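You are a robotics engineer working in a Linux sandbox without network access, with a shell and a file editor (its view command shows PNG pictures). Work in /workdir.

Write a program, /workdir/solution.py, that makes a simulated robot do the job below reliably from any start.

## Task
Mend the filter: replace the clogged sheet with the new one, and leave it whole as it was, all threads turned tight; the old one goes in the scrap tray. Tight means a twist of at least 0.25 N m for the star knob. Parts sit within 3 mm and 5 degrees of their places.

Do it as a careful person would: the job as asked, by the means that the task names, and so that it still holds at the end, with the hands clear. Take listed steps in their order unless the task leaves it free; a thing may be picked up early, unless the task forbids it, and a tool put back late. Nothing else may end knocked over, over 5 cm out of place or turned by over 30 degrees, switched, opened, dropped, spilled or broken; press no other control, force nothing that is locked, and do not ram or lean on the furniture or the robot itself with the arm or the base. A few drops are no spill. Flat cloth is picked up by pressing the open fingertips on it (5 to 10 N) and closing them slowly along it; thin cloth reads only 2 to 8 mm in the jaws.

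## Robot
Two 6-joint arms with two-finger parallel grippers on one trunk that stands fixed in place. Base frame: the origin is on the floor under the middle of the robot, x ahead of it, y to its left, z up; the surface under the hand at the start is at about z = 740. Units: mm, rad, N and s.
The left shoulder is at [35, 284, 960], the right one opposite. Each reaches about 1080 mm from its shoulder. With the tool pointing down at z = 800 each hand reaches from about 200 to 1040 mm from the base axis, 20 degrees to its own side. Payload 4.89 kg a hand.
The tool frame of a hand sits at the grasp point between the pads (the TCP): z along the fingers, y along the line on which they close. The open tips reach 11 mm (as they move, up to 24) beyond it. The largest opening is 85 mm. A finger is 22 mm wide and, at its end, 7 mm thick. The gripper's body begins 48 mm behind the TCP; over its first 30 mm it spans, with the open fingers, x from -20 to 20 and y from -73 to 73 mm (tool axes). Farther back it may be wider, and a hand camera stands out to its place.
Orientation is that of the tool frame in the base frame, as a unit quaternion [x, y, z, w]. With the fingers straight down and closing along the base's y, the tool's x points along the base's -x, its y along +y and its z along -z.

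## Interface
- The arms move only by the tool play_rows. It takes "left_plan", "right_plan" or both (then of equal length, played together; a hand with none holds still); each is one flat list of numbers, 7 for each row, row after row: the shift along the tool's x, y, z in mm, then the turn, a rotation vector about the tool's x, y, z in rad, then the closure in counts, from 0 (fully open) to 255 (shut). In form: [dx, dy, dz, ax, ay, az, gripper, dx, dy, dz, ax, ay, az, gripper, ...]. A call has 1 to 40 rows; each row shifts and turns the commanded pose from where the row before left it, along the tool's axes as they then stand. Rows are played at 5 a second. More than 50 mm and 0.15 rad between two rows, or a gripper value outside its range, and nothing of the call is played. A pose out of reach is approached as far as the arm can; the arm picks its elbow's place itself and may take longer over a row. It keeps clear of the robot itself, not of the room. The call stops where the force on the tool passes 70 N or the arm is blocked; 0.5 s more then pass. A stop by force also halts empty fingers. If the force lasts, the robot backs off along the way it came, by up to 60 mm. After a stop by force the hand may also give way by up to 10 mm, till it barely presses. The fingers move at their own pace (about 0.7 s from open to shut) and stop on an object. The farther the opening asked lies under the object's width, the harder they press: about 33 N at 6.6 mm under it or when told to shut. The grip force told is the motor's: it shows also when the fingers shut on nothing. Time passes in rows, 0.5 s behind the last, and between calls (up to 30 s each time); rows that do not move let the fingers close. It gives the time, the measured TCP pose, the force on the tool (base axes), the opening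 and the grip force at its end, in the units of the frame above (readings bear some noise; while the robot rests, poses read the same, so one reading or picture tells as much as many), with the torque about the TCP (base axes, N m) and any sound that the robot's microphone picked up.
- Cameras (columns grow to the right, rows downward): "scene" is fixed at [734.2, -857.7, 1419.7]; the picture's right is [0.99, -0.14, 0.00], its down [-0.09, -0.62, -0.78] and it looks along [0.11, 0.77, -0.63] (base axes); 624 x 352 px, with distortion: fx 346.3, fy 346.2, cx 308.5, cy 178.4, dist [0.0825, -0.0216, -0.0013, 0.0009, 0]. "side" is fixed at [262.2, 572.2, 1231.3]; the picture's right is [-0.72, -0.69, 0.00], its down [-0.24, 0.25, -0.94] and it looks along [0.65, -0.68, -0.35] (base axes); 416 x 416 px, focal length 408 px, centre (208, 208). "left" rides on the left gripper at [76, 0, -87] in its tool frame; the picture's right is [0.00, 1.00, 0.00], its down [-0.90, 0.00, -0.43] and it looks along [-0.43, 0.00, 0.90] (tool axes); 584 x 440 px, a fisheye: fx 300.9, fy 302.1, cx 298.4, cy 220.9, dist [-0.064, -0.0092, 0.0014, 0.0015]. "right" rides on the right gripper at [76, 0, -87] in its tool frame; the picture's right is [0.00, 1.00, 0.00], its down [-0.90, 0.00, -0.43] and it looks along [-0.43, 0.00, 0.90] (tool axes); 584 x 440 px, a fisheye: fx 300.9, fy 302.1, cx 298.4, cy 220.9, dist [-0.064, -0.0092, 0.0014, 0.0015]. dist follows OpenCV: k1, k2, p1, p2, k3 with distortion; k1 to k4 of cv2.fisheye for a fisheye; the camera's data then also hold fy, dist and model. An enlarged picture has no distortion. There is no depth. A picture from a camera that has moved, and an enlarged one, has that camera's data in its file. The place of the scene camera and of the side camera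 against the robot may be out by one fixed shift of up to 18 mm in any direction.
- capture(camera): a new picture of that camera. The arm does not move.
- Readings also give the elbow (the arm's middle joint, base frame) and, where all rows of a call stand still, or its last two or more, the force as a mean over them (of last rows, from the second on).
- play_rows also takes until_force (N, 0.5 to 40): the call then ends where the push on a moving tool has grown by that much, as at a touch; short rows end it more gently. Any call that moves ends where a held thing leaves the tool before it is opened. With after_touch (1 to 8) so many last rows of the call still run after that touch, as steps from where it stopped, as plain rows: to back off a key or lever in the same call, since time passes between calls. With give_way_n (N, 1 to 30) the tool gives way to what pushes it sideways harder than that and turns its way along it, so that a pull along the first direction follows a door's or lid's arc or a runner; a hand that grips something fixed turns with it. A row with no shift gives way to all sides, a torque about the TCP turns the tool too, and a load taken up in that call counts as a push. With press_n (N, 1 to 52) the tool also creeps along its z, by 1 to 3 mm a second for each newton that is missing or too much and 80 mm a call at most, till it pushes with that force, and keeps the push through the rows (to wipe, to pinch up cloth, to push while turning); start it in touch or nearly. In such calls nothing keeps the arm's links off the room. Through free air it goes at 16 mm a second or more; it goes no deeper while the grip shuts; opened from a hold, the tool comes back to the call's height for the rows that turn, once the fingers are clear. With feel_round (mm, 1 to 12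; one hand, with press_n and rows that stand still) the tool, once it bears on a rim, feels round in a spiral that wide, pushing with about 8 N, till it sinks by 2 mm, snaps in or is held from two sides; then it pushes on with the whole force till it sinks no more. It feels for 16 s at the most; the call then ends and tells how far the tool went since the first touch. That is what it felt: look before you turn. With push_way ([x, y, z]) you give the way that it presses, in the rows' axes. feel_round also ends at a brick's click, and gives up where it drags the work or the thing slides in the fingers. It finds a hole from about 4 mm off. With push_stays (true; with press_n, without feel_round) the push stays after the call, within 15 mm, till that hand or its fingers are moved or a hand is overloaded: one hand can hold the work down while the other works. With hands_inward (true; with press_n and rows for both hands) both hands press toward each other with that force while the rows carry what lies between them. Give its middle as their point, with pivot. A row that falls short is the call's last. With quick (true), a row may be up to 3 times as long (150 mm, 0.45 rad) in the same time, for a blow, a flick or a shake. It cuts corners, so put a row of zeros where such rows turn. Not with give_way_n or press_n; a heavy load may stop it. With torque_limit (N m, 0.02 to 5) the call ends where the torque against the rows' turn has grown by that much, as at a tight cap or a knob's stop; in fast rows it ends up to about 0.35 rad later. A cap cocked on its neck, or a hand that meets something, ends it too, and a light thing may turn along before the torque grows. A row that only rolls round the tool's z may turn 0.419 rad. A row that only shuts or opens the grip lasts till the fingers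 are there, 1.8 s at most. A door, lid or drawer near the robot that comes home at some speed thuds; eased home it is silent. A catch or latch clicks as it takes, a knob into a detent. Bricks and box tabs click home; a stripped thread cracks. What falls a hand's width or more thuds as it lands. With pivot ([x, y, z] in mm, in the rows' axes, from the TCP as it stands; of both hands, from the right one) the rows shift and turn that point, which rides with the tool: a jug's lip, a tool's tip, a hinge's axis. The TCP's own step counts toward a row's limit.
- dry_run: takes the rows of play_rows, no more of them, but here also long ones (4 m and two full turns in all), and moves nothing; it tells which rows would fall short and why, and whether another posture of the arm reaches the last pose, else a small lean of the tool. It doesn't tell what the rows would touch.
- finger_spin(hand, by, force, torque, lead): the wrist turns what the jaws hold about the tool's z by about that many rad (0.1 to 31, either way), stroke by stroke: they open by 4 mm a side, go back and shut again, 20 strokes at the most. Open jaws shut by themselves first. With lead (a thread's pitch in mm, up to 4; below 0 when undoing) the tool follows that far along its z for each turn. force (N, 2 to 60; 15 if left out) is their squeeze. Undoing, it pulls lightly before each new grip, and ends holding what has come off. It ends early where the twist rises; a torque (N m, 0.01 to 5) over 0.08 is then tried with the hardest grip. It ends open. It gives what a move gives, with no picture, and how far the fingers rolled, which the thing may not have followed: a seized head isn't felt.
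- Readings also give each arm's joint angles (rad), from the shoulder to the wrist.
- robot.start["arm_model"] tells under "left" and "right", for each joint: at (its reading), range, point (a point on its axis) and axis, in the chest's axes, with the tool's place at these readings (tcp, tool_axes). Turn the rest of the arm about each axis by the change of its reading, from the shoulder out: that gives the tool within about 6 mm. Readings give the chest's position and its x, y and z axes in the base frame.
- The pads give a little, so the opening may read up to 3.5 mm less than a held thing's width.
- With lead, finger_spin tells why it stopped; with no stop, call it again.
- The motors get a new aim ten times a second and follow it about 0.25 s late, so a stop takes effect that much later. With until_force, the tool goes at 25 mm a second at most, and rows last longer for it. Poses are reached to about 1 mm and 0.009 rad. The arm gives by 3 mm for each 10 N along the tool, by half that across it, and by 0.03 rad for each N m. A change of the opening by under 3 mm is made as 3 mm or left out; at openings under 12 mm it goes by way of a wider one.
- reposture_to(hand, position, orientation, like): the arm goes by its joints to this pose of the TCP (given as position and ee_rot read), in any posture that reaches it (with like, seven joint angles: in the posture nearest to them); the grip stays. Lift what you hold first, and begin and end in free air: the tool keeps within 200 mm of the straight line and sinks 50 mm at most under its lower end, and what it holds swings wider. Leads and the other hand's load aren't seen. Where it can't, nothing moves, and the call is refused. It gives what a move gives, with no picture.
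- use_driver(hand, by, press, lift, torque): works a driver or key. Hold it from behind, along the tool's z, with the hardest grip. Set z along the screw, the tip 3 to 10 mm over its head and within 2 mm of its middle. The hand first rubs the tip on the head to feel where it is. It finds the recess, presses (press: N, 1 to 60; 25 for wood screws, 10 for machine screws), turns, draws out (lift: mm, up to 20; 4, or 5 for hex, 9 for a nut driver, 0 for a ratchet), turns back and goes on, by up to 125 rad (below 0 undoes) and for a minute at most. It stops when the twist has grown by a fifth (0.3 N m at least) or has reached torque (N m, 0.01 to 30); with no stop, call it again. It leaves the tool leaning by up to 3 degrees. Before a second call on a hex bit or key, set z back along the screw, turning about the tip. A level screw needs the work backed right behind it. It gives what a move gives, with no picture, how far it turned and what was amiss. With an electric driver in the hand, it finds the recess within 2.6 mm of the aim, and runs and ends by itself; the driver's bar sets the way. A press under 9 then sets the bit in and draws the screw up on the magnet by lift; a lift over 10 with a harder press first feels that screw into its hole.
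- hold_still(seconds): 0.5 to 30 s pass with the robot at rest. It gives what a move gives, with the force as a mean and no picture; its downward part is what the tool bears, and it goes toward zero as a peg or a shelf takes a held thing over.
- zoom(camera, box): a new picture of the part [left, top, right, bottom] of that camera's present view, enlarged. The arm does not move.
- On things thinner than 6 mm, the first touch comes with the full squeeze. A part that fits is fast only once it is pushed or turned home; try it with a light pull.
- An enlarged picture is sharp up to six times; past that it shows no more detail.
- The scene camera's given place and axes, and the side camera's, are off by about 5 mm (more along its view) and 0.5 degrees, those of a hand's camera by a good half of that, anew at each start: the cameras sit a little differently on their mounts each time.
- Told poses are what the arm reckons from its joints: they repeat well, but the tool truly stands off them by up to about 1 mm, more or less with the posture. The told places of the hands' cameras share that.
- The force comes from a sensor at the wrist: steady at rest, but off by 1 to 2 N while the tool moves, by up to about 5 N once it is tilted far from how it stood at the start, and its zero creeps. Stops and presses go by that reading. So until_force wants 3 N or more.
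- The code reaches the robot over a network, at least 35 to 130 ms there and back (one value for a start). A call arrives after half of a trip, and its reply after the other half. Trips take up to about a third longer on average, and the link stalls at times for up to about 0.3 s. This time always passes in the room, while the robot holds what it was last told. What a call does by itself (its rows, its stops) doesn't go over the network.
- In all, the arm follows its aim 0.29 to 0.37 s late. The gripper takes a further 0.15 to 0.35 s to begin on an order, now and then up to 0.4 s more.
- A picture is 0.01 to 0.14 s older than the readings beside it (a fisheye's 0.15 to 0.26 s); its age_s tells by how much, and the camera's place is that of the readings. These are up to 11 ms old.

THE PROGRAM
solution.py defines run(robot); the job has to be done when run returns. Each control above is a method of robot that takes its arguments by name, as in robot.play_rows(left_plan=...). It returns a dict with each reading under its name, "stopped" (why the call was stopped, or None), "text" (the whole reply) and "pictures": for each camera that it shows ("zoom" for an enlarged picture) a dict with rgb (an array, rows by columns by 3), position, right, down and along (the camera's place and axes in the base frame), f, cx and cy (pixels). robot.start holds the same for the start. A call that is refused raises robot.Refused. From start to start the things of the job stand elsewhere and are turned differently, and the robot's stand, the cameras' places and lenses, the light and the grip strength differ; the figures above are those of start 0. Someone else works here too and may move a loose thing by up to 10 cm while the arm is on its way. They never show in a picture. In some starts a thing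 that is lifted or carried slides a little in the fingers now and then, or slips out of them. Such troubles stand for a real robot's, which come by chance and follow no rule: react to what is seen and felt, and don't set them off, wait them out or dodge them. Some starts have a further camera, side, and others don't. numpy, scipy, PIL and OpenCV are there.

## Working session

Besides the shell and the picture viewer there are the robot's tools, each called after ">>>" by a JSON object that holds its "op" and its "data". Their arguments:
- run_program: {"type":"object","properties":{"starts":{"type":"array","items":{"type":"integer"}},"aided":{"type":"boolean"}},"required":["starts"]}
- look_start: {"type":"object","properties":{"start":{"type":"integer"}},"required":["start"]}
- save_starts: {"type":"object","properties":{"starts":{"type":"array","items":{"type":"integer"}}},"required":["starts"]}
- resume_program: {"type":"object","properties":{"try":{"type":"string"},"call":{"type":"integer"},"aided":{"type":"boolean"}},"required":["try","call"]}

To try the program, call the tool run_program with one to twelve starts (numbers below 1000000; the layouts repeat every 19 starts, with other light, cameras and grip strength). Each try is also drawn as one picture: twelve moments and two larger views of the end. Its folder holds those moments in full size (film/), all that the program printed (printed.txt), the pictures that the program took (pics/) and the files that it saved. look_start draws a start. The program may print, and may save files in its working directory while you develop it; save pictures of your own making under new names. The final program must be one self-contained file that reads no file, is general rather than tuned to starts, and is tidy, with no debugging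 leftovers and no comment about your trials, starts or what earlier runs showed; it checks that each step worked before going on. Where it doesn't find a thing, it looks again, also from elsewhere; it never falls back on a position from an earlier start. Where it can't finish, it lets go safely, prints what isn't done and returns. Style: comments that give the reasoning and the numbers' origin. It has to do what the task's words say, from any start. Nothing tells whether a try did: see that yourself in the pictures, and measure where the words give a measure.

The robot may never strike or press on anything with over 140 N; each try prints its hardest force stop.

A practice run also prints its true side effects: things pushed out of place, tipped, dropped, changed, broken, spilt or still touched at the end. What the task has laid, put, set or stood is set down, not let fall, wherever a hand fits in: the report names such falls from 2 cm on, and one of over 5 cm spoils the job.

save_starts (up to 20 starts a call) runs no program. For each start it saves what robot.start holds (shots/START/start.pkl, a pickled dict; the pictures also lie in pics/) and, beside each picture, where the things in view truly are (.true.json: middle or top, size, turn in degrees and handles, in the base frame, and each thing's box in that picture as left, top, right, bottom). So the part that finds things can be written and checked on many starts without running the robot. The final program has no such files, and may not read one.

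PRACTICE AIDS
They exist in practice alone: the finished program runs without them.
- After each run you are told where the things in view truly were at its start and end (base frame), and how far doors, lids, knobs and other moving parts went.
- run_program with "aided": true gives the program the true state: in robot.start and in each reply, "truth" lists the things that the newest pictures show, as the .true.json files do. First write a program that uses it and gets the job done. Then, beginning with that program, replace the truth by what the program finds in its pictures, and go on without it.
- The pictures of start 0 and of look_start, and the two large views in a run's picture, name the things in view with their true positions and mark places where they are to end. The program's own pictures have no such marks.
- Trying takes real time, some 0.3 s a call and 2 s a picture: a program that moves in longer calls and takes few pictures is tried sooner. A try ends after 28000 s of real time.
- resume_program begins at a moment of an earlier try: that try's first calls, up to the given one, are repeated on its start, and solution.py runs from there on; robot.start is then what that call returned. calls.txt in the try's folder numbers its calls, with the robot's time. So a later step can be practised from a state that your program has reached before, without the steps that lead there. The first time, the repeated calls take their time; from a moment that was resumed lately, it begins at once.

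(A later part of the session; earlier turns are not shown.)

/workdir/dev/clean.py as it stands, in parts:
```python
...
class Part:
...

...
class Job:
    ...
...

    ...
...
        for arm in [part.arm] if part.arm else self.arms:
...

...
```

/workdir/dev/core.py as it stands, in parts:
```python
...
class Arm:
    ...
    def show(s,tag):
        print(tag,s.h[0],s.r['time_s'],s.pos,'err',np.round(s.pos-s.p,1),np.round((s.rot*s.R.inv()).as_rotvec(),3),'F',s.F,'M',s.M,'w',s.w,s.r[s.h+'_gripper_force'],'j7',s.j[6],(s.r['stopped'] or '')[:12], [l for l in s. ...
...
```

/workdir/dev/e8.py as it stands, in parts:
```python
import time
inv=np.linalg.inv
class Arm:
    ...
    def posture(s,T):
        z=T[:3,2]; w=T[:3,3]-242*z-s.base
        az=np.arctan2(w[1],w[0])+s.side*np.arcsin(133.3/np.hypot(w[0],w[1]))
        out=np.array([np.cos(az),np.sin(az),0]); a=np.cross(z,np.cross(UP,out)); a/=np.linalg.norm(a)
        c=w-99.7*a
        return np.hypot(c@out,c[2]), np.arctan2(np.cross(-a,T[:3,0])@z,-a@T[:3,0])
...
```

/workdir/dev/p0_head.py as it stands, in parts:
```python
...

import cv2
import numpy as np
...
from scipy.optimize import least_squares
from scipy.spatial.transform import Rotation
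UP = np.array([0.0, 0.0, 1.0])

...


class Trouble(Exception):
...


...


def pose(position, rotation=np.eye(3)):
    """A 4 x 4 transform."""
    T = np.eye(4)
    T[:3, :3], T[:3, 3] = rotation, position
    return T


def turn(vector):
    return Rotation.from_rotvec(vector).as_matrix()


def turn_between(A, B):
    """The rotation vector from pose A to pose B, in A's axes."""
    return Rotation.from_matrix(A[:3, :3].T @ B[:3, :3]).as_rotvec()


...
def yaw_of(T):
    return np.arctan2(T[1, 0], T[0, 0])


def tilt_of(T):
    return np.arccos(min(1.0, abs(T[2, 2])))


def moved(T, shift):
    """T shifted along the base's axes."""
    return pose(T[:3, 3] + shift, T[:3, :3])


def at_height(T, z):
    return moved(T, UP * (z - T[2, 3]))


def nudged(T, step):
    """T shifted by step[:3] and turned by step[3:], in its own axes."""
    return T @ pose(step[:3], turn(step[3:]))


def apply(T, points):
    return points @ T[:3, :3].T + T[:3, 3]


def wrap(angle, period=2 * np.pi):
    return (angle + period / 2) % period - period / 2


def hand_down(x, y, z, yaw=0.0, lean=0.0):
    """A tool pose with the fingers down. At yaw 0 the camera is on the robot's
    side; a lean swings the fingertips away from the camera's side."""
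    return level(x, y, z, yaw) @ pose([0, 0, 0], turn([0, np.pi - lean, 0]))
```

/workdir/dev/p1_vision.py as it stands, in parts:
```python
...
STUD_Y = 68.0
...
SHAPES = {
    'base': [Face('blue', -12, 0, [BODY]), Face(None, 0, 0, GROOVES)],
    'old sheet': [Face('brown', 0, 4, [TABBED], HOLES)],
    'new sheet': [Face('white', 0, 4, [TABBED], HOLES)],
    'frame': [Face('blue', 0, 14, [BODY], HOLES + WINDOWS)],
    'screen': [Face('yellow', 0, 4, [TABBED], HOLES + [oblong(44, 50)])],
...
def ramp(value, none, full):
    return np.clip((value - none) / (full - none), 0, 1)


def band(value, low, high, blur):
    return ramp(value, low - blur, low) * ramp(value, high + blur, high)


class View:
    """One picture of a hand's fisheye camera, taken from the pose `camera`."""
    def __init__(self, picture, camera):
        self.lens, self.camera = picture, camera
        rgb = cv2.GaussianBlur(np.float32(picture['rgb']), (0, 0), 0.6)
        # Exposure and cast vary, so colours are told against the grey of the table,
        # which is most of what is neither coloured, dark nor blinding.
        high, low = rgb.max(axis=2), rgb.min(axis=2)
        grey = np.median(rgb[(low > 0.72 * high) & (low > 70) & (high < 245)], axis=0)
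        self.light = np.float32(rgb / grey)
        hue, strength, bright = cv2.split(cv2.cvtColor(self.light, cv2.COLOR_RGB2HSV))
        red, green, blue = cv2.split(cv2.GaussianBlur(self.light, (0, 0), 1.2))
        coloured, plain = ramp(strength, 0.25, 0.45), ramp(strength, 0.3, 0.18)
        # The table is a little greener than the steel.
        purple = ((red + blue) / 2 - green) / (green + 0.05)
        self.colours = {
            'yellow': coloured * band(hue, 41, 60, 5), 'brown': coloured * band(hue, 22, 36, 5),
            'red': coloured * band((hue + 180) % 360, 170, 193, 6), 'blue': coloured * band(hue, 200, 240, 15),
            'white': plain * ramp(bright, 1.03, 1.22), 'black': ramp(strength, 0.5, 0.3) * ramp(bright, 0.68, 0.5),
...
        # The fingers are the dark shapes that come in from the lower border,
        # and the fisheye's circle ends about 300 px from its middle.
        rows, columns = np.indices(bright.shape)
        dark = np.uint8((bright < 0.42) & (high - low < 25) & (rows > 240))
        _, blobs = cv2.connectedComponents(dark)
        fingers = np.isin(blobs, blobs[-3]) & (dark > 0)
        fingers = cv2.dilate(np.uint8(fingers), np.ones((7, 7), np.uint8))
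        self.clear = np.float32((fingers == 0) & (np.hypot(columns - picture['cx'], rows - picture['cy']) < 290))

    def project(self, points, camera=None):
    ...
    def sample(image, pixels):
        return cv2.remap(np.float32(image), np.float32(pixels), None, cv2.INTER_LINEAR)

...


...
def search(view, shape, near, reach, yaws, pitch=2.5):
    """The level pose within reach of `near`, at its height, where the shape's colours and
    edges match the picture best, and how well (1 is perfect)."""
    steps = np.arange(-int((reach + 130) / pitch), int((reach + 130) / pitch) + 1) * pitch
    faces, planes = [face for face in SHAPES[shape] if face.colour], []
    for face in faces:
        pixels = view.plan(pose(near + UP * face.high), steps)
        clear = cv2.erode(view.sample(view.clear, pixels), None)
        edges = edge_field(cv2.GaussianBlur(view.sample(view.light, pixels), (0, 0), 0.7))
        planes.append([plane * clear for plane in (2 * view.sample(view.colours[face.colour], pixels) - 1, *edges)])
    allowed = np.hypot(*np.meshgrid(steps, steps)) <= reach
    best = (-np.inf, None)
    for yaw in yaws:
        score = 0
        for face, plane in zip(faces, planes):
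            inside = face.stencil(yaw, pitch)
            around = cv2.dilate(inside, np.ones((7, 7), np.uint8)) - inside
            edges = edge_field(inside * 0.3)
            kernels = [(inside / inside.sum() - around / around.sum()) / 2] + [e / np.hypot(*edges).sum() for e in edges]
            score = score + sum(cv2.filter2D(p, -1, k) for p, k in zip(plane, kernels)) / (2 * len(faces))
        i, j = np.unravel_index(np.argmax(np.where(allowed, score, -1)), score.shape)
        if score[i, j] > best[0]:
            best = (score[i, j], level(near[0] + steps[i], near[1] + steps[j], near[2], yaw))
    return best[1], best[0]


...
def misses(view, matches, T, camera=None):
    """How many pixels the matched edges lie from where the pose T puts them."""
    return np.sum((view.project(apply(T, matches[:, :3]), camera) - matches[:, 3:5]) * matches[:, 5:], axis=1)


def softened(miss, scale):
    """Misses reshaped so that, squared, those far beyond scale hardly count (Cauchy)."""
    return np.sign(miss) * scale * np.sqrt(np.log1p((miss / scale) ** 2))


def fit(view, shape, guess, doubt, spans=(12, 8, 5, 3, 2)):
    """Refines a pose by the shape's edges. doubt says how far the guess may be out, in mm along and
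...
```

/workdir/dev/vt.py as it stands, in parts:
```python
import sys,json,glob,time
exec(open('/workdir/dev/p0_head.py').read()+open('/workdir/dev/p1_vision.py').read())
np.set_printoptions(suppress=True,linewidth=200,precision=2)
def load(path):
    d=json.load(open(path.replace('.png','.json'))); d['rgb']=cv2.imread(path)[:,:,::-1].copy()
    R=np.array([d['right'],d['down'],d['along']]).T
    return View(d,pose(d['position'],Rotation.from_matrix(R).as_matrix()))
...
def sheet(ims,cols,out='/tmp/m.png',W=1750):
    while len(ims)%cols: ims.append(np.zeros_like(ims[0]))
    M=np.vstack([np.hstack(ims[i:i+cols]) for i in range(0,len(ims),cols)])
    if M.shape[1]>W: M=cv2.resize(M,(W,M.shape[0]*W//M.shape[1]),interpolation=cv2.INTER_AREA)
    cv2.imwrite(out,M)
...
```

View /tmp/m.png

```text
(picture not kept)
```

```bash
cd /workdir; python3 - <<'E'
s=open('dev/p1_vision.py').read()
s=s.replace('''            'steel': plain * ramp(purple, 0.008, 0.03) * ramp(bright, 0.35, 0.5),
            'table': ramp(strength, 0.2, 0.12) * ramp(purple, 0.045, 0.025) * band(bright, 0.6, 1.25, 0.1)}
''','''            'steel': plain * ramp(purple, 0.008, 0.03) * ramp(bright, 0.35, 0.5)}
        # Bare table is grey and has no sharp edges, though it may lie in a shadow.
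        self.bare = (strength < 0.2) & (bright > 0.3) & (bright < 1.45) & (np.hypot(*np.gradient(green)) < 0.032)
''')
s=s.replace('''    def plan(self, xs, ys, z):
        """The pixels of a grid on a level plane: sampling them gives a view from above."""
        x, y = np.meshgrid(xs, ys, indexing='ij')
        return self.project(np.stack([x, y, np.full_like(x, z)], axis=-1))
''','''    def plan(self, T, steps):
        """The pixels of a square grid in the xy plane of T: sampling them gives a view from above."""
        x, y = np.meshgrid(steps, steps, indexing='ij')
        return self.project(apply(T, np.stack([x, y, 0 * x], axis=-1)))
''')
s=s.replace('''    xs, ys = near[0] + steps, near[1] + steps
''','')
s=s.replace("view.plan(xs, ys, near[2] + face.high)","view.plan(pose(near + UP * face.high), steps)")
s=s.replace("level(xs[i], ys[j], near[2], yaw)","level(near[0] + steps[i], near[1] + steps[j], near[2], yaw)")
open('dev/p1_vision.py','w').write(s)
s=open('dev/p0_head.py').read()
s=s.replace('''class Trouble(Exception):
    """A step that could not be done."""
''','''class Mishap(Exception):
    """Something went otherwise than expected; the step may be tried anew."""


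class Trouble(Exception):
    """A step that cannot be done."""


# ---------------------------------------------------------------- poses
''').replace("import numpy as np\n","import numpy as np\nfrom numpy.linalg import inv, norm\n")
open('dev/p0_head.py','w').write(s)
s=open('dev/p1_vision.py').read().replace('np.linalg.inv','inv').replace('np.linalg.norm','norm'); open('dev/p1_vision.py','w').write(s)
E
cat > dev/p2_arm.py <<'E'


# ---------------------------------------------------------------- arms

# The opening in mm that the jaws take at these closures, as read from them.
OPENINGS, CLOSURES = [0, 18.4, 30.3, 41.1, 52.4, 61.2, 65.3, 85.3], [255, 200, 165, 130, 100, 70, 60, 0]
TIP = 23.7            # how far nearly shut fingertips reach beyond the TCP
MAX_STRETCH = 814     # upper arm and forearm add up to 817 mm
MAX_ROLL = 2.98       # the wrist's range is 3.05 rad either way


class Arm:
    def __init__(self, robot, name):
        self.robot, self.name = robot, name
        self.side = 1 if name == 'left' else -1
        self.shoulder = np.add(robot.start['chest position'], robot.start['arm_model'][name]['point'][0])
        self.closure = 0
        self.read(robot.start)
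        self.told_axes = self.T[:3, :3].T @ self.camera_axes(robot.start['pictures'][name])
        self.mount = pose([76, 0, -87], self.told_axes)   # the camera in the tool's frame
        self.filter = None                                # the filter's base as this arm reckons it
        self.load = None                                  # the part in the jaws
        self.hold = None                                  # its pose in the tool's frame

    def read(self, reply):
        self.reply = reply
        self.T = pose(reply[self.name + '_position'], Rotation.from_quat(reply[self.name + '_ee_rot']).as_matrix())
        self.width = reply[self.name + '_width']
        self.force = np.array(reply.get(self.name + '_mean force', reply[self.name + '_ft_force']))
        self.twist = reply[self.name + '_ft_torque'][2]

    def posture(self, T):
        """How far the arm is stretched, and how its wrist is rolled, at the tool pose T. From the arm
        model: the wrist lies 242 mm behind the TCP, 133.3 mm beside the arm's plane, on a 99.7 mm link."""
        way = T[:3, 2]
        wrist = T[:3, 3] - 242 * way - self.shoulder
        bearing = np.arctan2(wrist[1], wrist[0]) + self.side * np.arcsin(min(1, 133.3 / norm(wrist[:2])))
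        out = np.array([np.cos(bearing), np.sin(bearing), 0])
        link = np.cross(way, np.cross(UP, out))
        link /= norm(link)
        end = wrist - 99.7 * link
        return np.hypot(end @ out, end[2]), np.arctan2(np.cross(T[:3, 0], link) @ way, -link @ T[:3, 0])

    def roll_at(self, T=None):
        return self.posture(self.T if T is None else T)[1]

    def rolled(self, T, roll):
        """T turned about the tool's z till the wrist stands at that roll."""
        return nudged(T, [0, 0, 0, 0, 0, roll - self.roll_at(T)])

    def within_reach(self, T):
        """The pose nearest to T that the arm can take."""
        while self.posture(T)[0] > MAX_STRETCH:
            inward = (self.shoulder - T[:3, 3]) * [1, 1, 0]
            T = moved(T, inward / norm(inward))
        return self.rolled(T, np.clip(self.roll_at(T), -MAX_ROLL, MAX_ROLL))

    def play(self, steps, **options):
        """Plays rows of six numbers with the present closure. Tells whether an asked-for stop came."""
        for first in range(0, len(steps), 40):
            plan = [float(v) for step in steps[first:first + 40] for v in (*step, self.closure)]
            self.read(self.robot.play_rows(**{self.name + '_plan': plan}, **options))
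            if self.load and self.width < self.load.grip.least:
                raise Mishap(f'the {self.load.name} has left the fingers')
            if self.reply['stopped']:
                if 'until_force' in options or 'torque_limit' in options:
                    return True
                raise Mishap(self.reply['stopped'])
        return False

    def rest(self):
        self.read(self.robot.hold_still(seconds=0.5))

    def jaws(self, opening):
        closure = float(np.interp(opening, OPENINGS, CLOSURES))
        if closure != self.closure:
            self.closure = closure
            self.play([np.zeros(6)])

    def shift(self, by, step=45.0, **options):
        """A straight move along the base's axes that leaves the orientation alone."""
        count = max(1, int(np.ceil(norm(by) / step)))
        return self.play([[*(self.T[:3, :3].T @ by / count), 0, 0, 0]] * count, **options)

    def feel(self, by, force=5.0, step=5.0):
        """A slow vertical move that ends at a touch, and tells whether there was one."""
        return self.shift(UP * by, step, until_force=force)

    def roll(self, by, advance=0.0, rate=0.41, **options):
        count = max(1, int(np.ceil(abs(by) / rate)))
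        return self.play([[0, 0, advance / count, 0, 0, by / count]] * count, **options)

    def go(self, T):
        """A straight move through free air. A large turn is made as a pure roll, which keeps within
        the wrist's range, and at the end nearer to the robot, where a load has room to swing."""
        T = self.within_reach(T)
        roll = self.roll_at(T) - self.roll_at()
        if abs(roll) > 0.6:
            if self.load and T[0, 3] < self.T[0, 3] - 20:
                self.go(self.rolled(T, self.roll_at()))
            self.roll(roll, rate=0.3 if self.load else 0.41)
        swing, way = turn_between(self.T, T), T[:3, 3] - self.T[:3, 3]
        count = int(max(1, np.ceil(norm(way) / (35 if self.load else 48)), np.ceil(norm(swing) / 0.14)))
        self.play([[*((self.T[:3, :3] @ turn(swing * k / count)).T @ way / count), *(swing / count)]
                   for k in range(count)])

    def travel(self, T, height):
        """Takes the hand to T by a way on which the TCP crosses the table no lower than height."""
        if norm(T[:2, 3] - self.T[:2, 3]) > 25 or abs(self.roll_at(T) - self.roll_at()) > 0.6:
            if self.T[2, 3] < height - 5:
                self.go(at_height(self.T, height))
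            if T[2, 3] < height - 5:
                self.go(at_height(T, height))
        self.go(T)

    @staticmethod
    def camera_axes(picture):
        return Rotation.from_matrix(np.array([picture[k] for k in ('right', 'down', 'along')]).T).as_matrix()

    def look(self):
        # The picture is up to 0.26 s old, so the hand must have stood for that long.
        self.rest()
        picture = self.robot.capture(camera=self.name)['pictures'][self.name]
        # The camera's axes are told to more digits than the tool's quaternion.
        self.T = pose(self.T[:3, 3], self.camera_axes(picture) @ self.told_axes.T)
        return View(picture, self.T @ self.mount)
E
cat > dev/p3_job.py <<'E'


# ---------------------------------------------------------------- parts

class Grip:
    """How a part is taken: tool poses in its frame, the opening to come with, the one to close to,
    and the least and the most that the jaws read with the part between them."""

    def __init__(self, poses, opening, closing, least, most):
        self.poses, self.opening, self.closing, self.least, self.most = poses, opening, closing, least, most


def tab_grip(camera_over_sheet):
    # The 30 mm tab is pinched by its sides, with the tips 3 mm under it. Closing by 3 mm only
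    # gives about half the full squeeze, which spares the sheet.
    poses = [hand_down(side * 70, 0, TIP - 3, np.pi * ((side < 0) == camera_over_sheet)) for side in (1, -1)]
    return Grip(poses, 45, 27, 28.3, 34)


GRIPS = {
    # The plate by its 32 mm boss, the frame by its 14 mm rib, the knob across its lobes.
    'plate': Grip([hand_down(0, 0, 37, yaw) for yaw in (0, np.pi)], 52, 0, 28, 35),
    'frame': Grip([hand_down(0, 0, 27, yaw) for yaw in (0, np.pi)], 32, 0, 10, 18),
    'knob': Grip([hand_down(0, 0, 36, k * np.pi / 3) for k in range(6)], 58, 0, 35, 44),
    # A sheet that goes onto the studs is held with the camera over its holes;
    # the old one is held the other way round, which leaves the view of the tray free.
    'screen': tab_grip(True), 'new sheet': tab_grip(True), 'old sheet': tab_grip(False),
}
# Heights over the top of the filter's base.
SEATS = {'old sheet': 0, 'new sheet': 0, 'frame': 4, 'screen': 18, 'plate': 22, 'knob': 31}
TABLE, STUD_TOP, PLATE_TOP = -46, 44, 31
CARRY = STUD_TOP + 13     # for a load's underside: low, but clear of the studs and all that is parked
CROSS = 135               # for an empty hand's TCP: the tips clear the plate's nipple at 87
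PITCH = 1.5               # of the studs' thread
STROKE = 5 * np.pi / 3    # five of a knob's six lobes: the most that fits into the wrist's range


class Part:
    def __init__(self, name, shape, T, stud=0):
        self.name, self.shape, self.pose = name, shape, T
        self.grip = GRIPS.get(shape)
        self.seat = pose([0, stud * STUD_Y, SEATS.get(shape, 0)])     # in the filter's frame
        self.symmetry = {'knob': np.pi / 3, 'tray': np.pi / 2}.get(shape, np.pi)
        self.spot = None                                              # where it is to be parked

    def lowest(self, T):
        face = SHAPES[self.shape][0]
        return apply(T, face.points * [1, 1, 0])[:, 2].min()


def detect(view, shape, near, reach, yaws):
    """The shape's pose if the picture shows it within reach of `near`, else None."""
    T, score = search(view, shape, near, reach, yaws, 2.5 if reach < 200 else 3.5)
    if score < 0.25:
        return None
    # A knob is too small for its size in the picture to tell its height or tilt.
    T, share, _ = fit(view, shape, T, [4, 4, 0.3, 0.003, 0.003, 0.2] if shape == 'knob' else [4, 4, 2, 0.01, 0.01, 0.05])
    return T if share > 0.5 else None


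def any_yaw(about=0.0, symmetry=np.pi):
    return about + np.arange(-symmetry / 2, symmetry / 2, 0.075)


# ---------------------------------------------------------------- the job

class Job:
    def __init__(self, robot):
        self.arms = [Arm(robot, 'right'), Arm(robot, 'left')]
        self.filter = None
        self.surveys = []

    # ---- getting to know the place

    def level(self, height):
        """The z of a height over the filter's base. Till that is found, the table is taken to be at 740."""
        return height + (740 - TABLE if self.filter is None else self.filter[2, 3])

    def retire(self, arm):
        """Takes a hand out of the way: up, back and to its own side."""
        idle = hand_down(500, arm.side * 430, 1080)
        if norm(arm.T[:3, 3] - idle[:3, 3]) > 30:
            arm.travel(idle, self.level(CROSS))

    def use(self, arm):
        for other in self.arms:
            if other is not arm:
                self.retire(other)

    def survey(self, arm, x=700, y=200):
        """A picture of the arm's half of the table, from its near edge on."""
        self.use(arm)
        arm.jaws(85)
        arm.travel(hand_down(x, arm.side * y, 1060, lean=0.15), self.level(CROSS))
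        return arm.look()

    def overviews(self):
        """Pictures of the table from ever other places, for as long as a thing is not found."""
        for x, y in ((700, 200), (720, 0), (720, 400), (620, 150)):
            for arm in self.arms:
                yield self.survey(arm, x, y)

    def find_anywhere(self, shape, height):
        for view in chain(self.surveys, self.overviews()):
            T = detect(view, shape, np.array([800, view.camera[1, 3] / 2, self.level(height)]), 480, any_yaw())
            if T is not None:
                return level(*T[:2, 3], self.level(height), yaw_of(T))
        raise Trouble(f'the {shape} was not found')

    def calibrate(self, arm):
        """The camera sits a few mm off its told place, but the holes have only 1 mm of play. So the shut
        filter is seen with the wrist leant and rolled three ways, and solved for with the camera's mount."""
        views, guess = [self.survey(arm)], self.filter
        ahead = hand_down(*guess[:2, 3], self.level(CROSS))
        views_from = [moved(hand_down(*ahead[:3, 3], lean=0.4), [-20, 0, 0])]
        views_from += [nudged(arm.rolled(ahead, roll), [-25, 0, 0, 0, 0, 0]) for roll in (2.1, 0, -2.1)]
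        for T in views_from:
            arm.go(T)
            views.append(arm.look())
        found = [(view, detect(view, 'filter', guess[:3, 3], 30, yaw_of(guess) + np.arange(-2, 3) * 0.04)) for view in views]
        seen = [(view, fit(view, 'filter', T, [2, 2, 2, 0.01, 0.01, 0.02], (3, 2))[2]) for view, T in found if T is not None]
        if len(seen) < 4:
            raise Mishap('the filter was not seen well enough')

        def solve(z, z_doubt):
            def errors(x):
                edges = [softened(misses(view, matches, level(*x[:4]), nudged(view.camera, x[4:])), 0.7) for view, matches in seen]
                return np.concatenate(edges + [x[4:] / [3, 3, 3, 0.004, 0.004, 0.004], [(x[2] - z) / z_doubt]])
            return least_squares(errors, [*guess[:2, 3], z, yaw_of(guess), 0, 0, 0, 0, 0, 0], method='lm', x_scale='jac').x

        # Pictures tell the height least well, so it is felt: on the plate, in front of the boss.
        rough = level(*solve(guess[2, 3], 5)[:4])
        arm.go(rough @ hand_down(-40, 0, CROSS))
        arm.jaws(0)
        arm.go(rough @ hand_down(-40, 0, PLATE_TOP + TIP + 14))
        if not arm.feel(-25, 4, 2.5):
            raise Mishap('the plate was not felt where it was seen')
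        arm.rest()
        best = solve(arm.T[2, 3] - TIP - PLATE_TOP, 0.01)
        arm.shift(UP * 60)
        arm.mount, arm.filter = nudged(arm.mount, best[4:]), level(*best[:4])
        self.filter = arm.filter
        views[0].camera = nudged(views[0].camera, best[4:])
        return views[0]

    def prepare(self):
        for arm in self.arms:
            self.retire(arm)
        self.filter = self.find_anywhere('filter', 0)
        self.surveys = [self.insist(self.calibrate, arm) for arm in self.arms]
        self.old, self.frame, self.screen, self.plate = (Part(name, name, None) for name in ('old sheet', 'frame', 'screen', 'plate'))
        self.knobs = [Part('right knob', 'knob', None, -1), Part('left knob', 'knob', None, 1)]
        for part in (self.old, self.frame, self.screen, self.plate, *self.knobs):
            part.pose = self.filter @ part.seat
        self.tray = Part('tray', 'tray', self.find_anywhere('tray', TABLE))
        self.new = Part('new sheet', 'new sheet', self.find_anywhere('new sheet', TABLE + 16))   # on its rest
        self.map_table()
        for part in (self.screen, self.plate, self.frame, *self.knobs):
            self.reserve_spot(part)

    def map_table(self):
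        """A grid of the bare table, 4 mm a cell, in the filter's frame."""
        self.steps = np.arange(-700.0, 701, 4)
        self.free = np.zeros((len(self.steps),) * 2, bool)
        for view in self.surveys:
            self.free |= view.sample(view.bare * view.clear, view.plan(self.filter @ pose(UP * TABLE), self.steps)) > 0.5
        # Small flecks are stains. Steel looks like the table, so the filter is struck out by its size.
        _, blobs, stats, _ = cv2.connectedComponentsWithStats(np.uint8(~self.free))
        self.free |= stats[blobs, cv2.CC_STAT_AREA] < 12
        self.free &= ~np.outer(np.abs(self.steps) < 72, np.abs(self.steps) < 140)

    def reserve_spot(self, part):
        """Picks the free patch of table nearest to the filter's front that a hand can bring the part to."""
        # Half sizes with some air; a knob gets room for the jaws all round, and stays on its own side.
        half = np.array({'screen': (80, 92), 'knob': (44, 44)}.get(part.shape, (63, 94)))
        cells = np.argwhere(cv2.erode(np.uint8(self.free), np.ones(half // 4 * 2 + 1, np.uint8), borderValue=0))
        spots = self.steps[cells]
        wish = [-175, 2.5 * part.seat[1, 3]]
        for x, y in spots[np.argsort(norm(spots - wish, axis=1))]:
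            if x < 40 and (part.shape != 'knob' or (y * part.seat[1, 3] > 0 and np.hypot(x, y) > 200)):
                part.spot = self.filter @ pose([x, y, TABLE])
                if self.choose(part, part.pose, [part.spot], 800):
                    self.free &= ~np.outer(np.abs(self.steps - x) < half[0] + 8, np.abs(self.steps - y) < half[1] + 8)
                    return
        raise Trouble(f'there is no room to put the {part.name} down')

    # ---- finding and taking

    def choose(self, part, start, goals, stretch=MAX_STRETCH):
        """The arm, grip and goal with which the part is brought from start most easily, or None.
        stretch limits the reach at the goal."""
        options = []
        for arm in [part.arm] if getattr(part, 'arm', None) else self.arms:
            for grip in part.grip.poses:
                for goal in goals:
                    (a, roll_a), (b, roll_b) = (arm.posture(at_height(T, self.level(CARRY)) @ grip) for T in (start, goal))
                    if a <= MAX_STRETCH and b <= stretch:
                        cost = max(a, b) / 50 + abs(roll_a - roll_b) + (abs(roll_a) + abs(roll_b)) / 4
                        options.append((cost + 20 * (abs(roll_b) > MAX_ROLL), len(options), arm, grip, goal))
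        return min(options)[2:] if options else None

    def see(self, arm, part, reaches=(20, 140)):
        """Updates a part's pose from a new picture, and tells whether it showed."""
        view, last = arm.look(), part.pose
        for reach in reaches:
            T = detect(view, part.shape, last[:3, 3], reach, any_yaw(yaw_of(last), part.symmetry))
            if T is not None:
                # Of the turns that look alike, the one nearest to the last known is the true one.
                turned = yaw_of(T) - yaw_of(last)
                part.pose = nudged(T, [0, 0, 0, 0, 0, wrap(turned, part.symmetry) - turned])
                return True
        return False

    def hover(self, arm, part, grip):
        """Brings the hand 70 mm over a grip, with the camera nearly over the part's middle."""
        T = level(*part.pose[:3, 3], yaw_of(part.pose)) @ grip
        eye = part.pose[:3, 3] + 40 * T[:3, 0] - (T @ arm.mount)[:3, 3]
        arm.travel(moved(T, [eye[0], eye[1], 70]), self.level(CROSS))

    def approach(self, part, goals):
        """Looks at a part from close by, till it is seen where it was expected. Gives the arm, grip and goal."""
        for _ in range(5):
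            choice = self.choose(part, part.pose, goals)
            if not choice:
                raise Trouble(f'the {part.name} is out of reach')
            arm, grip, goal = choice
            expected = part.pose
            self.use(arm)
            self.hover(arm, part, grip)
            if not self.see(arm, part):
                self.surveys = []
                part.pose = self.find_anywhere(part.shape, TABLE)
            elif norm(part.pose[:3, 3] - expected[:3, 3]) < 15:
                return self.choose(part, part.pose, goals) or choice
        raise Trouble(f'the {part.name} could not be made out')

    def grasp(self, arm, part, T):
        """Comes down on the tool pose T and closes the jaws on the part."""
        arm.jaws(part.grip.opening)
        above = moved(T, UP * 55)
        arm.travel(above, self.level(CROSS))
        arm.go(above)   # a short move lands closer than a long one
        # For a sheet that lies flat on the table, the tips find the table and stay just clear of it.
        flat = T[2, 3] - TIP < self.level(TABLE)
        if arm.feel(T[2, 3] - arm.T[2, 3] - 4 * flat, 4):
            arm.rest()
            if arm.T[2, 3] > T[2, 3] + 3.5:
                raise Mishap(f'the fingers met something over the {part.name}')
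            arm.shift(UP * 1.8)
        arm.rest()
        idle = arm.force
        arm.jaws(part.grip.closing)
        arm.rest()
        if not part.grip.least < arm.width < part.grip.most:
            raise Mishap(f'the jaws missed the {part.name}')
        arm.load, arm.hold = part, inv(T) @ part.pose
        # The arm gives 0.15 mm for each newton: yielding that far takes the side load off the studs.
        side_load = (arm.force - idle) * [1, 1, 0]
        if norm(side_load) > 2:
            arm.shift(side_load * 0.15)

    def check_hold(self, arm):
        """Measures how the load lies in the jaws, and tells whether that worked. The pads keep it
        from moving along the tool's y, but it can slide along them and pivot between them."""
        part = arm.load
        if part.shape == 'knob':
            return True
        view, best = arm.look(), (0, None)
        for slide, pivot in ((0, 0), (0, 0.12), (0, -0.12), (6, 0), (-6, 0), (0, 0.25), (0, -0.25)):
            guess = arm.T @ pose([slide, 0, 0], turn([0, pivot, 0])) @ arm.hold
            T, share, _ = fit(view, part.shape, guess, [5, 3, 5, 0.02, 0.1, 0.05])
            best = max(best, (share, T), key=lambda found: found[0])
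            if share > 0.8:
                break
        if best[0] > 0.6:
            arm.hold = inv(arm.T) @ best[1]
        return best[0] > 0.6

    def lift(self, arm):
        """Raises the load straight up till all of it is at carrying height."""
        for _ in range(3):
            rise = self.level(CARRY) - arm.load.lowest(arm.T @ arm.hold)
            if rise < 4:
                return
            if arm.feel(rise, 18):
                raise Mishap(f'the {arm.load.name} is caught')
            self.check_hold(arm)

    def take(self, part, goals):
        arm, grip, goal = self.approach(part, goals)
        self.grasp(arm, part, level(*part.pose[:3, 3], yaw_of(part.pose)) @ grip)
        self.lift(arm)
        return arm, goal

    # ---- putting down

    def carry(self, arm, goal):
        """Brings the load over its goal, at carrying height."""
        arm.go(at_height(goal, self.level(CARRY)) @ inv(arm.hold))

    def release(self, arm):
        part, arm.load = arm.load, None
        part.pose = arm.T @ arm.hold
        arm.jaws(part.grip.opening)
        arm.feel(15, 8)
        arm.go(moved(arm.T, UP * 45))

    def set_down(self, arm, goal):
        """Lowers the load onto the goal and lets go, if nothing is met before."""
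        self.check_hold(arm)
        self.carry(arm, goal)
        gap = lambda: (arm.T @ arm.hold)[2, 3] - goal[2, 3]
        if not arm.feel(6 - gap()):
            arm.feel(-3 - gap(), 4, 2)
        arm.rest()
        # A sheet's underside is still 3 mm up when the fingertips touch.
        if gap() > (5.5 if arm.load.grip.closing else 3):
            self.lift(arm)
            return False
        self.release(arm)
        return True

    def park(self, part, arm=None):
        arm = arm or self.take(part, [part.spot])[0]
        for _ in range(4):
            goal = part.spot
            if part.shape == 'knob':
                goal = arm.rolled(goal @ inv(arm.hold), 0) @ arm.hold
            self.carry(arm, goal)
            if self.set_down(arm, goal):
                part.pose = level(*part.pose[:2, 3], goal[2, 3], yaw_of(part.pose))
                return
            self.reserve_spot(part)
        raise Mishap(f'the {part.name} could not be put down')

    def scrap(self, part):
        places = lambda: [level(*self.tray.pose[:3, 3] + UP * 4, yaw_of(self.tray.pose) + k * np.pi / 2) for k in range(4)]
        arm, goal = self.take(part, places())
        for _ in range(3):
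            self.carry(arm, goal)
            if not self.see(arm, self.tray):
                raise Mishap('the tray was not seen')
            goal = min(places(), key=lambda T: norm(turn_between(T, goal)))
            if self.set_down(arm, goal):
                break
        else:
            raise Mishap('the old sheet does not go into the tray')
        part.pose = level(*part.pose[:2, 3], goal[2, 3], yaw_of(part.pose))
        if not self.see(arm, part) or np.abs((inv(self.tray.pose) @ part.pose)[:3, 3]).max() > 30:
            raise Mishap('the old sheet is not seen in the tray')

    # ---- stacking onto the studs

    def align(self, arm, goal):
        """Moves the load to the goal till the readings put both its holes within 0.3 mm."""
        holes = np.array([[0, STUD_Y, 0], [0, -STUD_Y, 0]])
        for _ in range(5):
            arm.go(goal @ inv(arm.hold))
            if norm((apply(arm.T @ arm.hold, holes) - apply(goal, holes))[:, :2], axis=1).max() < 0.3:
                return

    def stack(self, part):
        arm, _ = self.take(part, [self.filter @ part.seat])
        seat = arm.filter @ part.seat
        height = lambda: (arm.T @ arm.hold)[2, 3]
        top = arm.filter[2, 3] + STUD_TOP
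        self.carry(arm, seat)
        for x, y in ((0, 0), (0, 0), (0.8, 0), (-0.8, 0), (0, 0.8), (0, -0.8), (0, 0)):
            self.check_hold(arm)
            self.align(arm, moved(at_height(seat, top + 3), [x, y, 0]))
            # A pinched sheet pivots under 3 N, too little to feel, so the picture has to tell
            # whether the studs came through: if so, the part has come down with the hand.
            arm.feel(top - 5 - height(), 5, 1.2)
            self.check_hold(arm)
            if height() < top - 3:
                arm.feel(seat[2, 3] + 4 - height(), 10, 3)
                arm.feel(seat[2, 3] - 1.5 - height(), 4, 1.5)
                self.check_hold(arm)
                if height() < seat[2, 3] + 3:
                    break
            self.lift(arm)
        else:
            raise Mishap(f'the {part.name} does not go onto the studs')
        self.release(arm)
        part.pose = seat
        if not self.see(arm, part) or norm(part.pose[:3, 3] - seat[:3, 3]) > 3:
            raise Mishap(f'the {part.name} does not lie in its place')

    # ---- the knobs

    def grasp_on_stud(self, knob, rise, roll):
        """Takes a knob that stands `rise` mm over its seat, with the wrist as near to `roll` as its lobes allow."""
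        arm = knob.arm
        stud = moved(arm.filter @ knob.seat, UP * rise)
        knob.pose = stud
        self.use(arm)
        self.hover(arm, knob, knob.grip.poses[0])
        if not self.see(arm, knob, (10,)):
            raise Mishap(f'the {knob.name} is not seen on its stud')
        knob.pose = level(*stud[:3, 3], yaw_of(knob.pose))
        grips = [knob.pose @ grip for grip in knob.grip.poses]
        self.grasp(arm, knob, min(grips, key=lambda T: abs(arm.roll_at(T) - roll) + 9 * (abs(arm.roll_at(T)) > MAX_ROLL)))
        return arm

    def regrip(self, arm, by, z):
        """Opens the jaws, rolls back by whole lobes and takes the knob again, with the TCP at z."""
        knob, arm.load = arm.load, None
        arm.jaws(knob.grip.opening)
        arm.roll(by, arm.T[2, 3] - z)
        arm.jaws(knob.grip.closing)
        if not knob.grip.least < arm.width < knob.grip.most:
            raise Mishap(f'the jaws missed the {knob.name}')
        arm.load = knob

    def unscrew(self, knob):
        arm = self.grasp_on_stud(knob, 0, 2.4)
        z = arm.T[2, 3]
        for _ in range(16):
            by = -MAX_ROLL - arm.roll_at()
            z -= by / (2 * np.pi) * PITCH
            arm.roll(by, arm.T[2, 3] - z)
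            # A light pull tells whether the thread still holds.
            if not arm.feel(12, 6, 3):
                self.lift(arm)
                return self.park(knob, arm)
            self.regrip(arm, STROKE, z)
        raise Trouble(f'the {knob.name} does not come off')

    def set_on_stud(self, knob):
        """Stands a knob on its stud, onto which it sinks by some 4 mm before the thread begins."""
        arm, _ = self.take(knob, [self.filter @ knob.seat])
        stud = arm.rolled(arm.filter @ knob.seat @ inv(arm.hold), arm.roll_at()) @ arm.hold
        top = arm.filter[2, 3] + STUD_TOP
        height = lambda: (arm.T @ arm.hold)[2, 3]
        self.carry(arm, stud)
        for _ in range(2):
            arm.go(at_height(stud, top + 4) @ inv(arm.hold))
        arm.feel(-14, 4, 1.5)
        arm.rest()
        if height() > top - 2:
            arm.play([np.zeros(6)] * 2, press_n=6, feel_round=5)
        self.release(arm)

    def screw_down(self, knob):
        """Turns a knob that stands on its stud till it is tight."""
        arm = self.grasp_on_stud(knob, 9, -2.4)
        z, turned = arm.T[2, 3], 0.0
        for _ in range(16):
            roll = arm.roll_at()
            by = MAX_ROLL - roll
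            if turned < 2.5 * np.pi:
                # Pressed lightly, the thread catches within a turn.
                stopped = arm.roll(by, press_n=4, torque_limit=0.2)
            else:
                # The seat comes after six turns; from the fifth on the rows are slow, to stop in time.
                stopped = arm.roll(by, by / (2 * np.pi) * PITCH, 0.41 if turned + by < 10.5 * np.pi else 0.14, torque_limit=0.2)
            turned += arm.roll_at() - roll
            depth = z - turned / (2 * np.pi) * PITCH
            if stopped and self.tighten(arm, depth):
                break
            self.regrip(arm, -np.pi / 3 * int((arm.roll_at() + MAX_ROLL) / (np.pi / 3)), depth)
        else:
            raise Mishap(f'the {knob.name} does not get tight')
        self.release(arm)

    def tighten(self, arm, z):
        """Turns on in small steps till the twist is 0.45 N m, well over the 0.25 asked and well under what
        the jaws can give. Single readings scatter by 0.15 N m, so four are averaged."""
        if arm.roll_at() > MAX_ROLL - 0.9:
            self.regrip(arm, -np.pi, z)
        twists = []
        for _ in range(28):
            arm.roll(0.03)
            twists.append(arm.twist)
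            if len(twists) >= 4 and np.mean(twists[-4:]) > 0.45:
                return True
        return False

    # ---- the whole

    def insist(self, step, *what):
        """Does a step, and tries it anew after a mishap."""
        for tries_left in range(4, -1, -1):
            try:
                return step(*what)
            except Mishap as mishap:
                print('Mishap:', mishap)
                self.let_go()
                if not tries_left:
                    raise Trouble(mishap) from None

    def let_go(self):
        for arm in self.arms:
            if arm.load:
                part, arm.load = arm.load, None
                part.pose = arm.T @ arm.hold
                if arm.width > part.grip.least:
                    arm.feel(self.level(TABLE) - part.pose[2, 3] - 5, 4)
                    part.pose = arm.T @ arm.hold
                else:
                    part.pose = level(*part.pose[:2, 3], self.level(TABLE), yaw_of(part.pose))
                arm.jaws(part.grip.opening)
            if arm.T[2, 3] < self.level(CROSS) - 25:
                arm.feel(self.level(CROSS) - 25 - arm.T[2, 3], 10)

    def mend(self):
        self.prepare_knobs = None
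        self.prepare()
        for knob in self.knobs:
            self.insist(self.unscrew, knob)
        for part in (self.plate, self.screen, self.frame):
            self.insist(self.park, part)
        self.insist(self.scrap, self.old)
        for part in (self.new, self.frame, self.screen, self.plate):
            self.insist(self.stack, part)
        for knob in self.knobs:
            self.insist(self.set_on_stud, knob)
            self.insist(self.screw_down, knob)
        for arm in self.arms:
            self.retire(arm)


def run(robot):
    job = Job(robot)
    try:
        job.mend()
        print('Done.')
    except Trouble as trouble:
        print('Not done:', trouble)
E
python3 - <<'E'
s=open('/workdir/dev/p3_job.py').read()
s=s.replace("        self.prepare_knobs = None\n","")
s=s.replace("[part.arm] if getattr(part, 'arm', None) else self.arms","[part.arm] if part.arm else self.arms")
s=s.replace("        self.spot = None                                              # where it is to be parked\n","        self.spot = None                                              # where it is to be parked\n        self.arm = None                                               # set if only one arm is to handle it\n")
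s=s.replace("        self.tray = Part(","        for knob in self.knobs:\n            knob.arm = min(self.arms, key=lambda arm: norm(arm.shoulder - knob.pose[:3, 3]))\n        self.tray = Part(")
open('/workdir/dev/p3_job.py','w').write(s)
s=open('/workdir/dev/p0_head.py').read()
s=s.replace("import cv2\n","from itertools import chain\n\nimport cv2\n",1)
open('/workdir/dev/p0_head.py','w').write(s)
E
cat > dev/p9_debug.py <<'E'

# ================= development logging (not part of the final program)
import traceback as _tb, pickle as _pk, sys as _sys
np.set_printoptions(suppress=True, linewidth=220, precision=2)
_LOG = []; _TRUTH = {}; _NAMES = {'old sheet': 'clogged sheet', 'frame': 'filter frame', 'screen': 'hop screen', 'plate': 'pressure plate', 'knob': 'star knob', 'tray': 'scrap tray', 'filter': 'filter frame'}
_HALF = {'old sheet': 2, 'new sheet': 2, 'frame': 7, 'screen': 2, 'plate': 32.5, 'knob': 16.5, 'tray': 15, 'filter': 11}
def _log(*a): _LOG.append(' '.join(str(x) for x in a))
def _ps(T): return 'None' if T is None else '(%.1f %.1f %.1f y%.1f t%.3f)' % (*T[:3, 3], np.degrees(yaw_of(T)), tilt_of(T))
def _tr(shape): return [(t['centre'], t['yaw'] + 90, t['tilt']) for t in _TRUTH.get(_NAMES.get(shape, shape), [])]
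class _Robot:
    def __init__(s, r): s.r = r; s.start = r.start; s.Refused = r.Refused; s.n = 0; s.arm = 'right'
    def __getattr__(s, name):
        def call(**k):
            r = getattr(s.r, name)(**k); s.n += 1
            seen = {}
            for t in r.get('truth', []):
                if 'centre' in t: seen.setdefault(t['name'], []).append(t)
            for n, ts in seen.items():
                if [(t['centre'], t['yaw'], t['tilt']) for t in ts] != [(t['centre'], t['yaw'], t['tilt']) for t in _TRUTH.get(n, [])] and name != 'capture': _log('          ~', n, [(t['centre'], t['yaw'] + 90, t['tilt']) for t in ts])
            _TRUTH.update(seen)
            if name == 'capture': _log('  #%d capture %s' % (s.n, k['camera'])); return r
            plan = None
            for h in ('left', 'right'):
                if h + '_plan' in k: s.arm = h; plan = np.reshape(k[h + '_plan'], (-1, 7))
            h = s.arm; extra = [l[:150] for l in r['text'].split('\n') if l and not l.startswith(('left', 'right', 'chest', 'time_s', 'stopped'))]
            _log('  #%d %.0fs %s' % (s.n, r['time_s'], h[0]), 'still' if plan is None else '%dr %s g%d' % (len(plan), plan[:, :6].sum(0), plan[-1, 6]), *['%s=%s' % (a[:7], b) for a, b in k.items() if 'plan' not in a and a != 'seconds'],
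                 '>', r[h + '_position'], 'q', r[h + '_joint angles'][6], 'F', r.get(h + '_mean force', r[h + '_ft_force']), 'M', r[h + '_ft_torque'][2], 'w', r[h + '_width'], r[h + '_gripper_force'], ('STOP ' + r['stopped'][8:110]) if r['stopped'] else '', extra or '')
            return r
        return call
def _wrap_fn(name, show):
    f = globals()[name]
    def g(*a, **k):
        out = f(*a, **k); _log('   ', name, show(a, out)); return out
    globals()[name] = g
_wrap_fn('search', lambda a, o: '%s r%d %s %.2f' % (a[1], a[3], _ps(o[0]), o[1]))
_wrap_fn('fit', lambda a, o: '%s %s share %.2f n%d  centre %s truth %s' % (a[1], _ps(o[0]), o[1], len(o[2]), apply(o[0], UP * _HALF.get(a[1], 0)), _tr(a[1])))
def _wrap_m(name):
    f = getattr(Job, name)
    def g(self, *a, **k):
        _log('==', name, *[getattr(x, 'name', '') for x in a])
        try: out = f(self, *a, **k)
        except (Mishap, Trouble) as e: _log('!!', name, repr(e)); raise
        if name == 'calibrate': _log('   filter', _ps(a[0].filter), 'yaw mrad %.1f' % (1e3 * yaw_of(a[0].filter)), 'mount', a[0].mount[:3, 3], _tr('filter'))
        if name == 'reserve_spot': _log('   spot', a[0].name, _ps(a[0].spot))
        if name == 'check_hold': _log('   hold', out, a[0].hold[:3, 3], Rotation.from_matrix(a[0].hold[:3, :3] @ turn([0, np.pi, 0])).as_euler('xyz') * 100)
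        if name == 'map_table': cv2.imwrite('free.png', np.uint8(self.free[::-1, ::-1]) * 255)
        return out
    setattr(Job, name, g)
for _n in [n for n in vars(Job) if not n.startswith('_') and n not in ('level', 'choose', 'use', 'insist', 'retire', 'overviews') and callable(getattr(Job, n))]: _wrap_m(_n)
_run = run
def run(robot):
    try: _run(_Robot(robot))
    except Exception: _log(_tb.format_exc()); print(_tb.format_exc()[-600:])
    finally: open('log.txt', 'w').write('\n'.join(_LOG) + '\n')
E
cat > dev/build.sh <<'E'
#!/bin/bash
cd /workdir; cat dev/p0_head.py dev/p1_vision.py dev/p2_arm.py dev/p3_job.py > dev/clean.py
if [ "$1" = clean ]; then cp dev/clean.py solution.py; else cat dev/clean.py dev/p9_debug.py > solution.py; fi
python3 -c "exec(open('solution.py').read())" && wc -l solution.py; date
E
chmod +x dev/build.sh; dev/build.sh
```

```text
1018 solution.py
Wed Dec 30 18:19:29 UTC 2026
```

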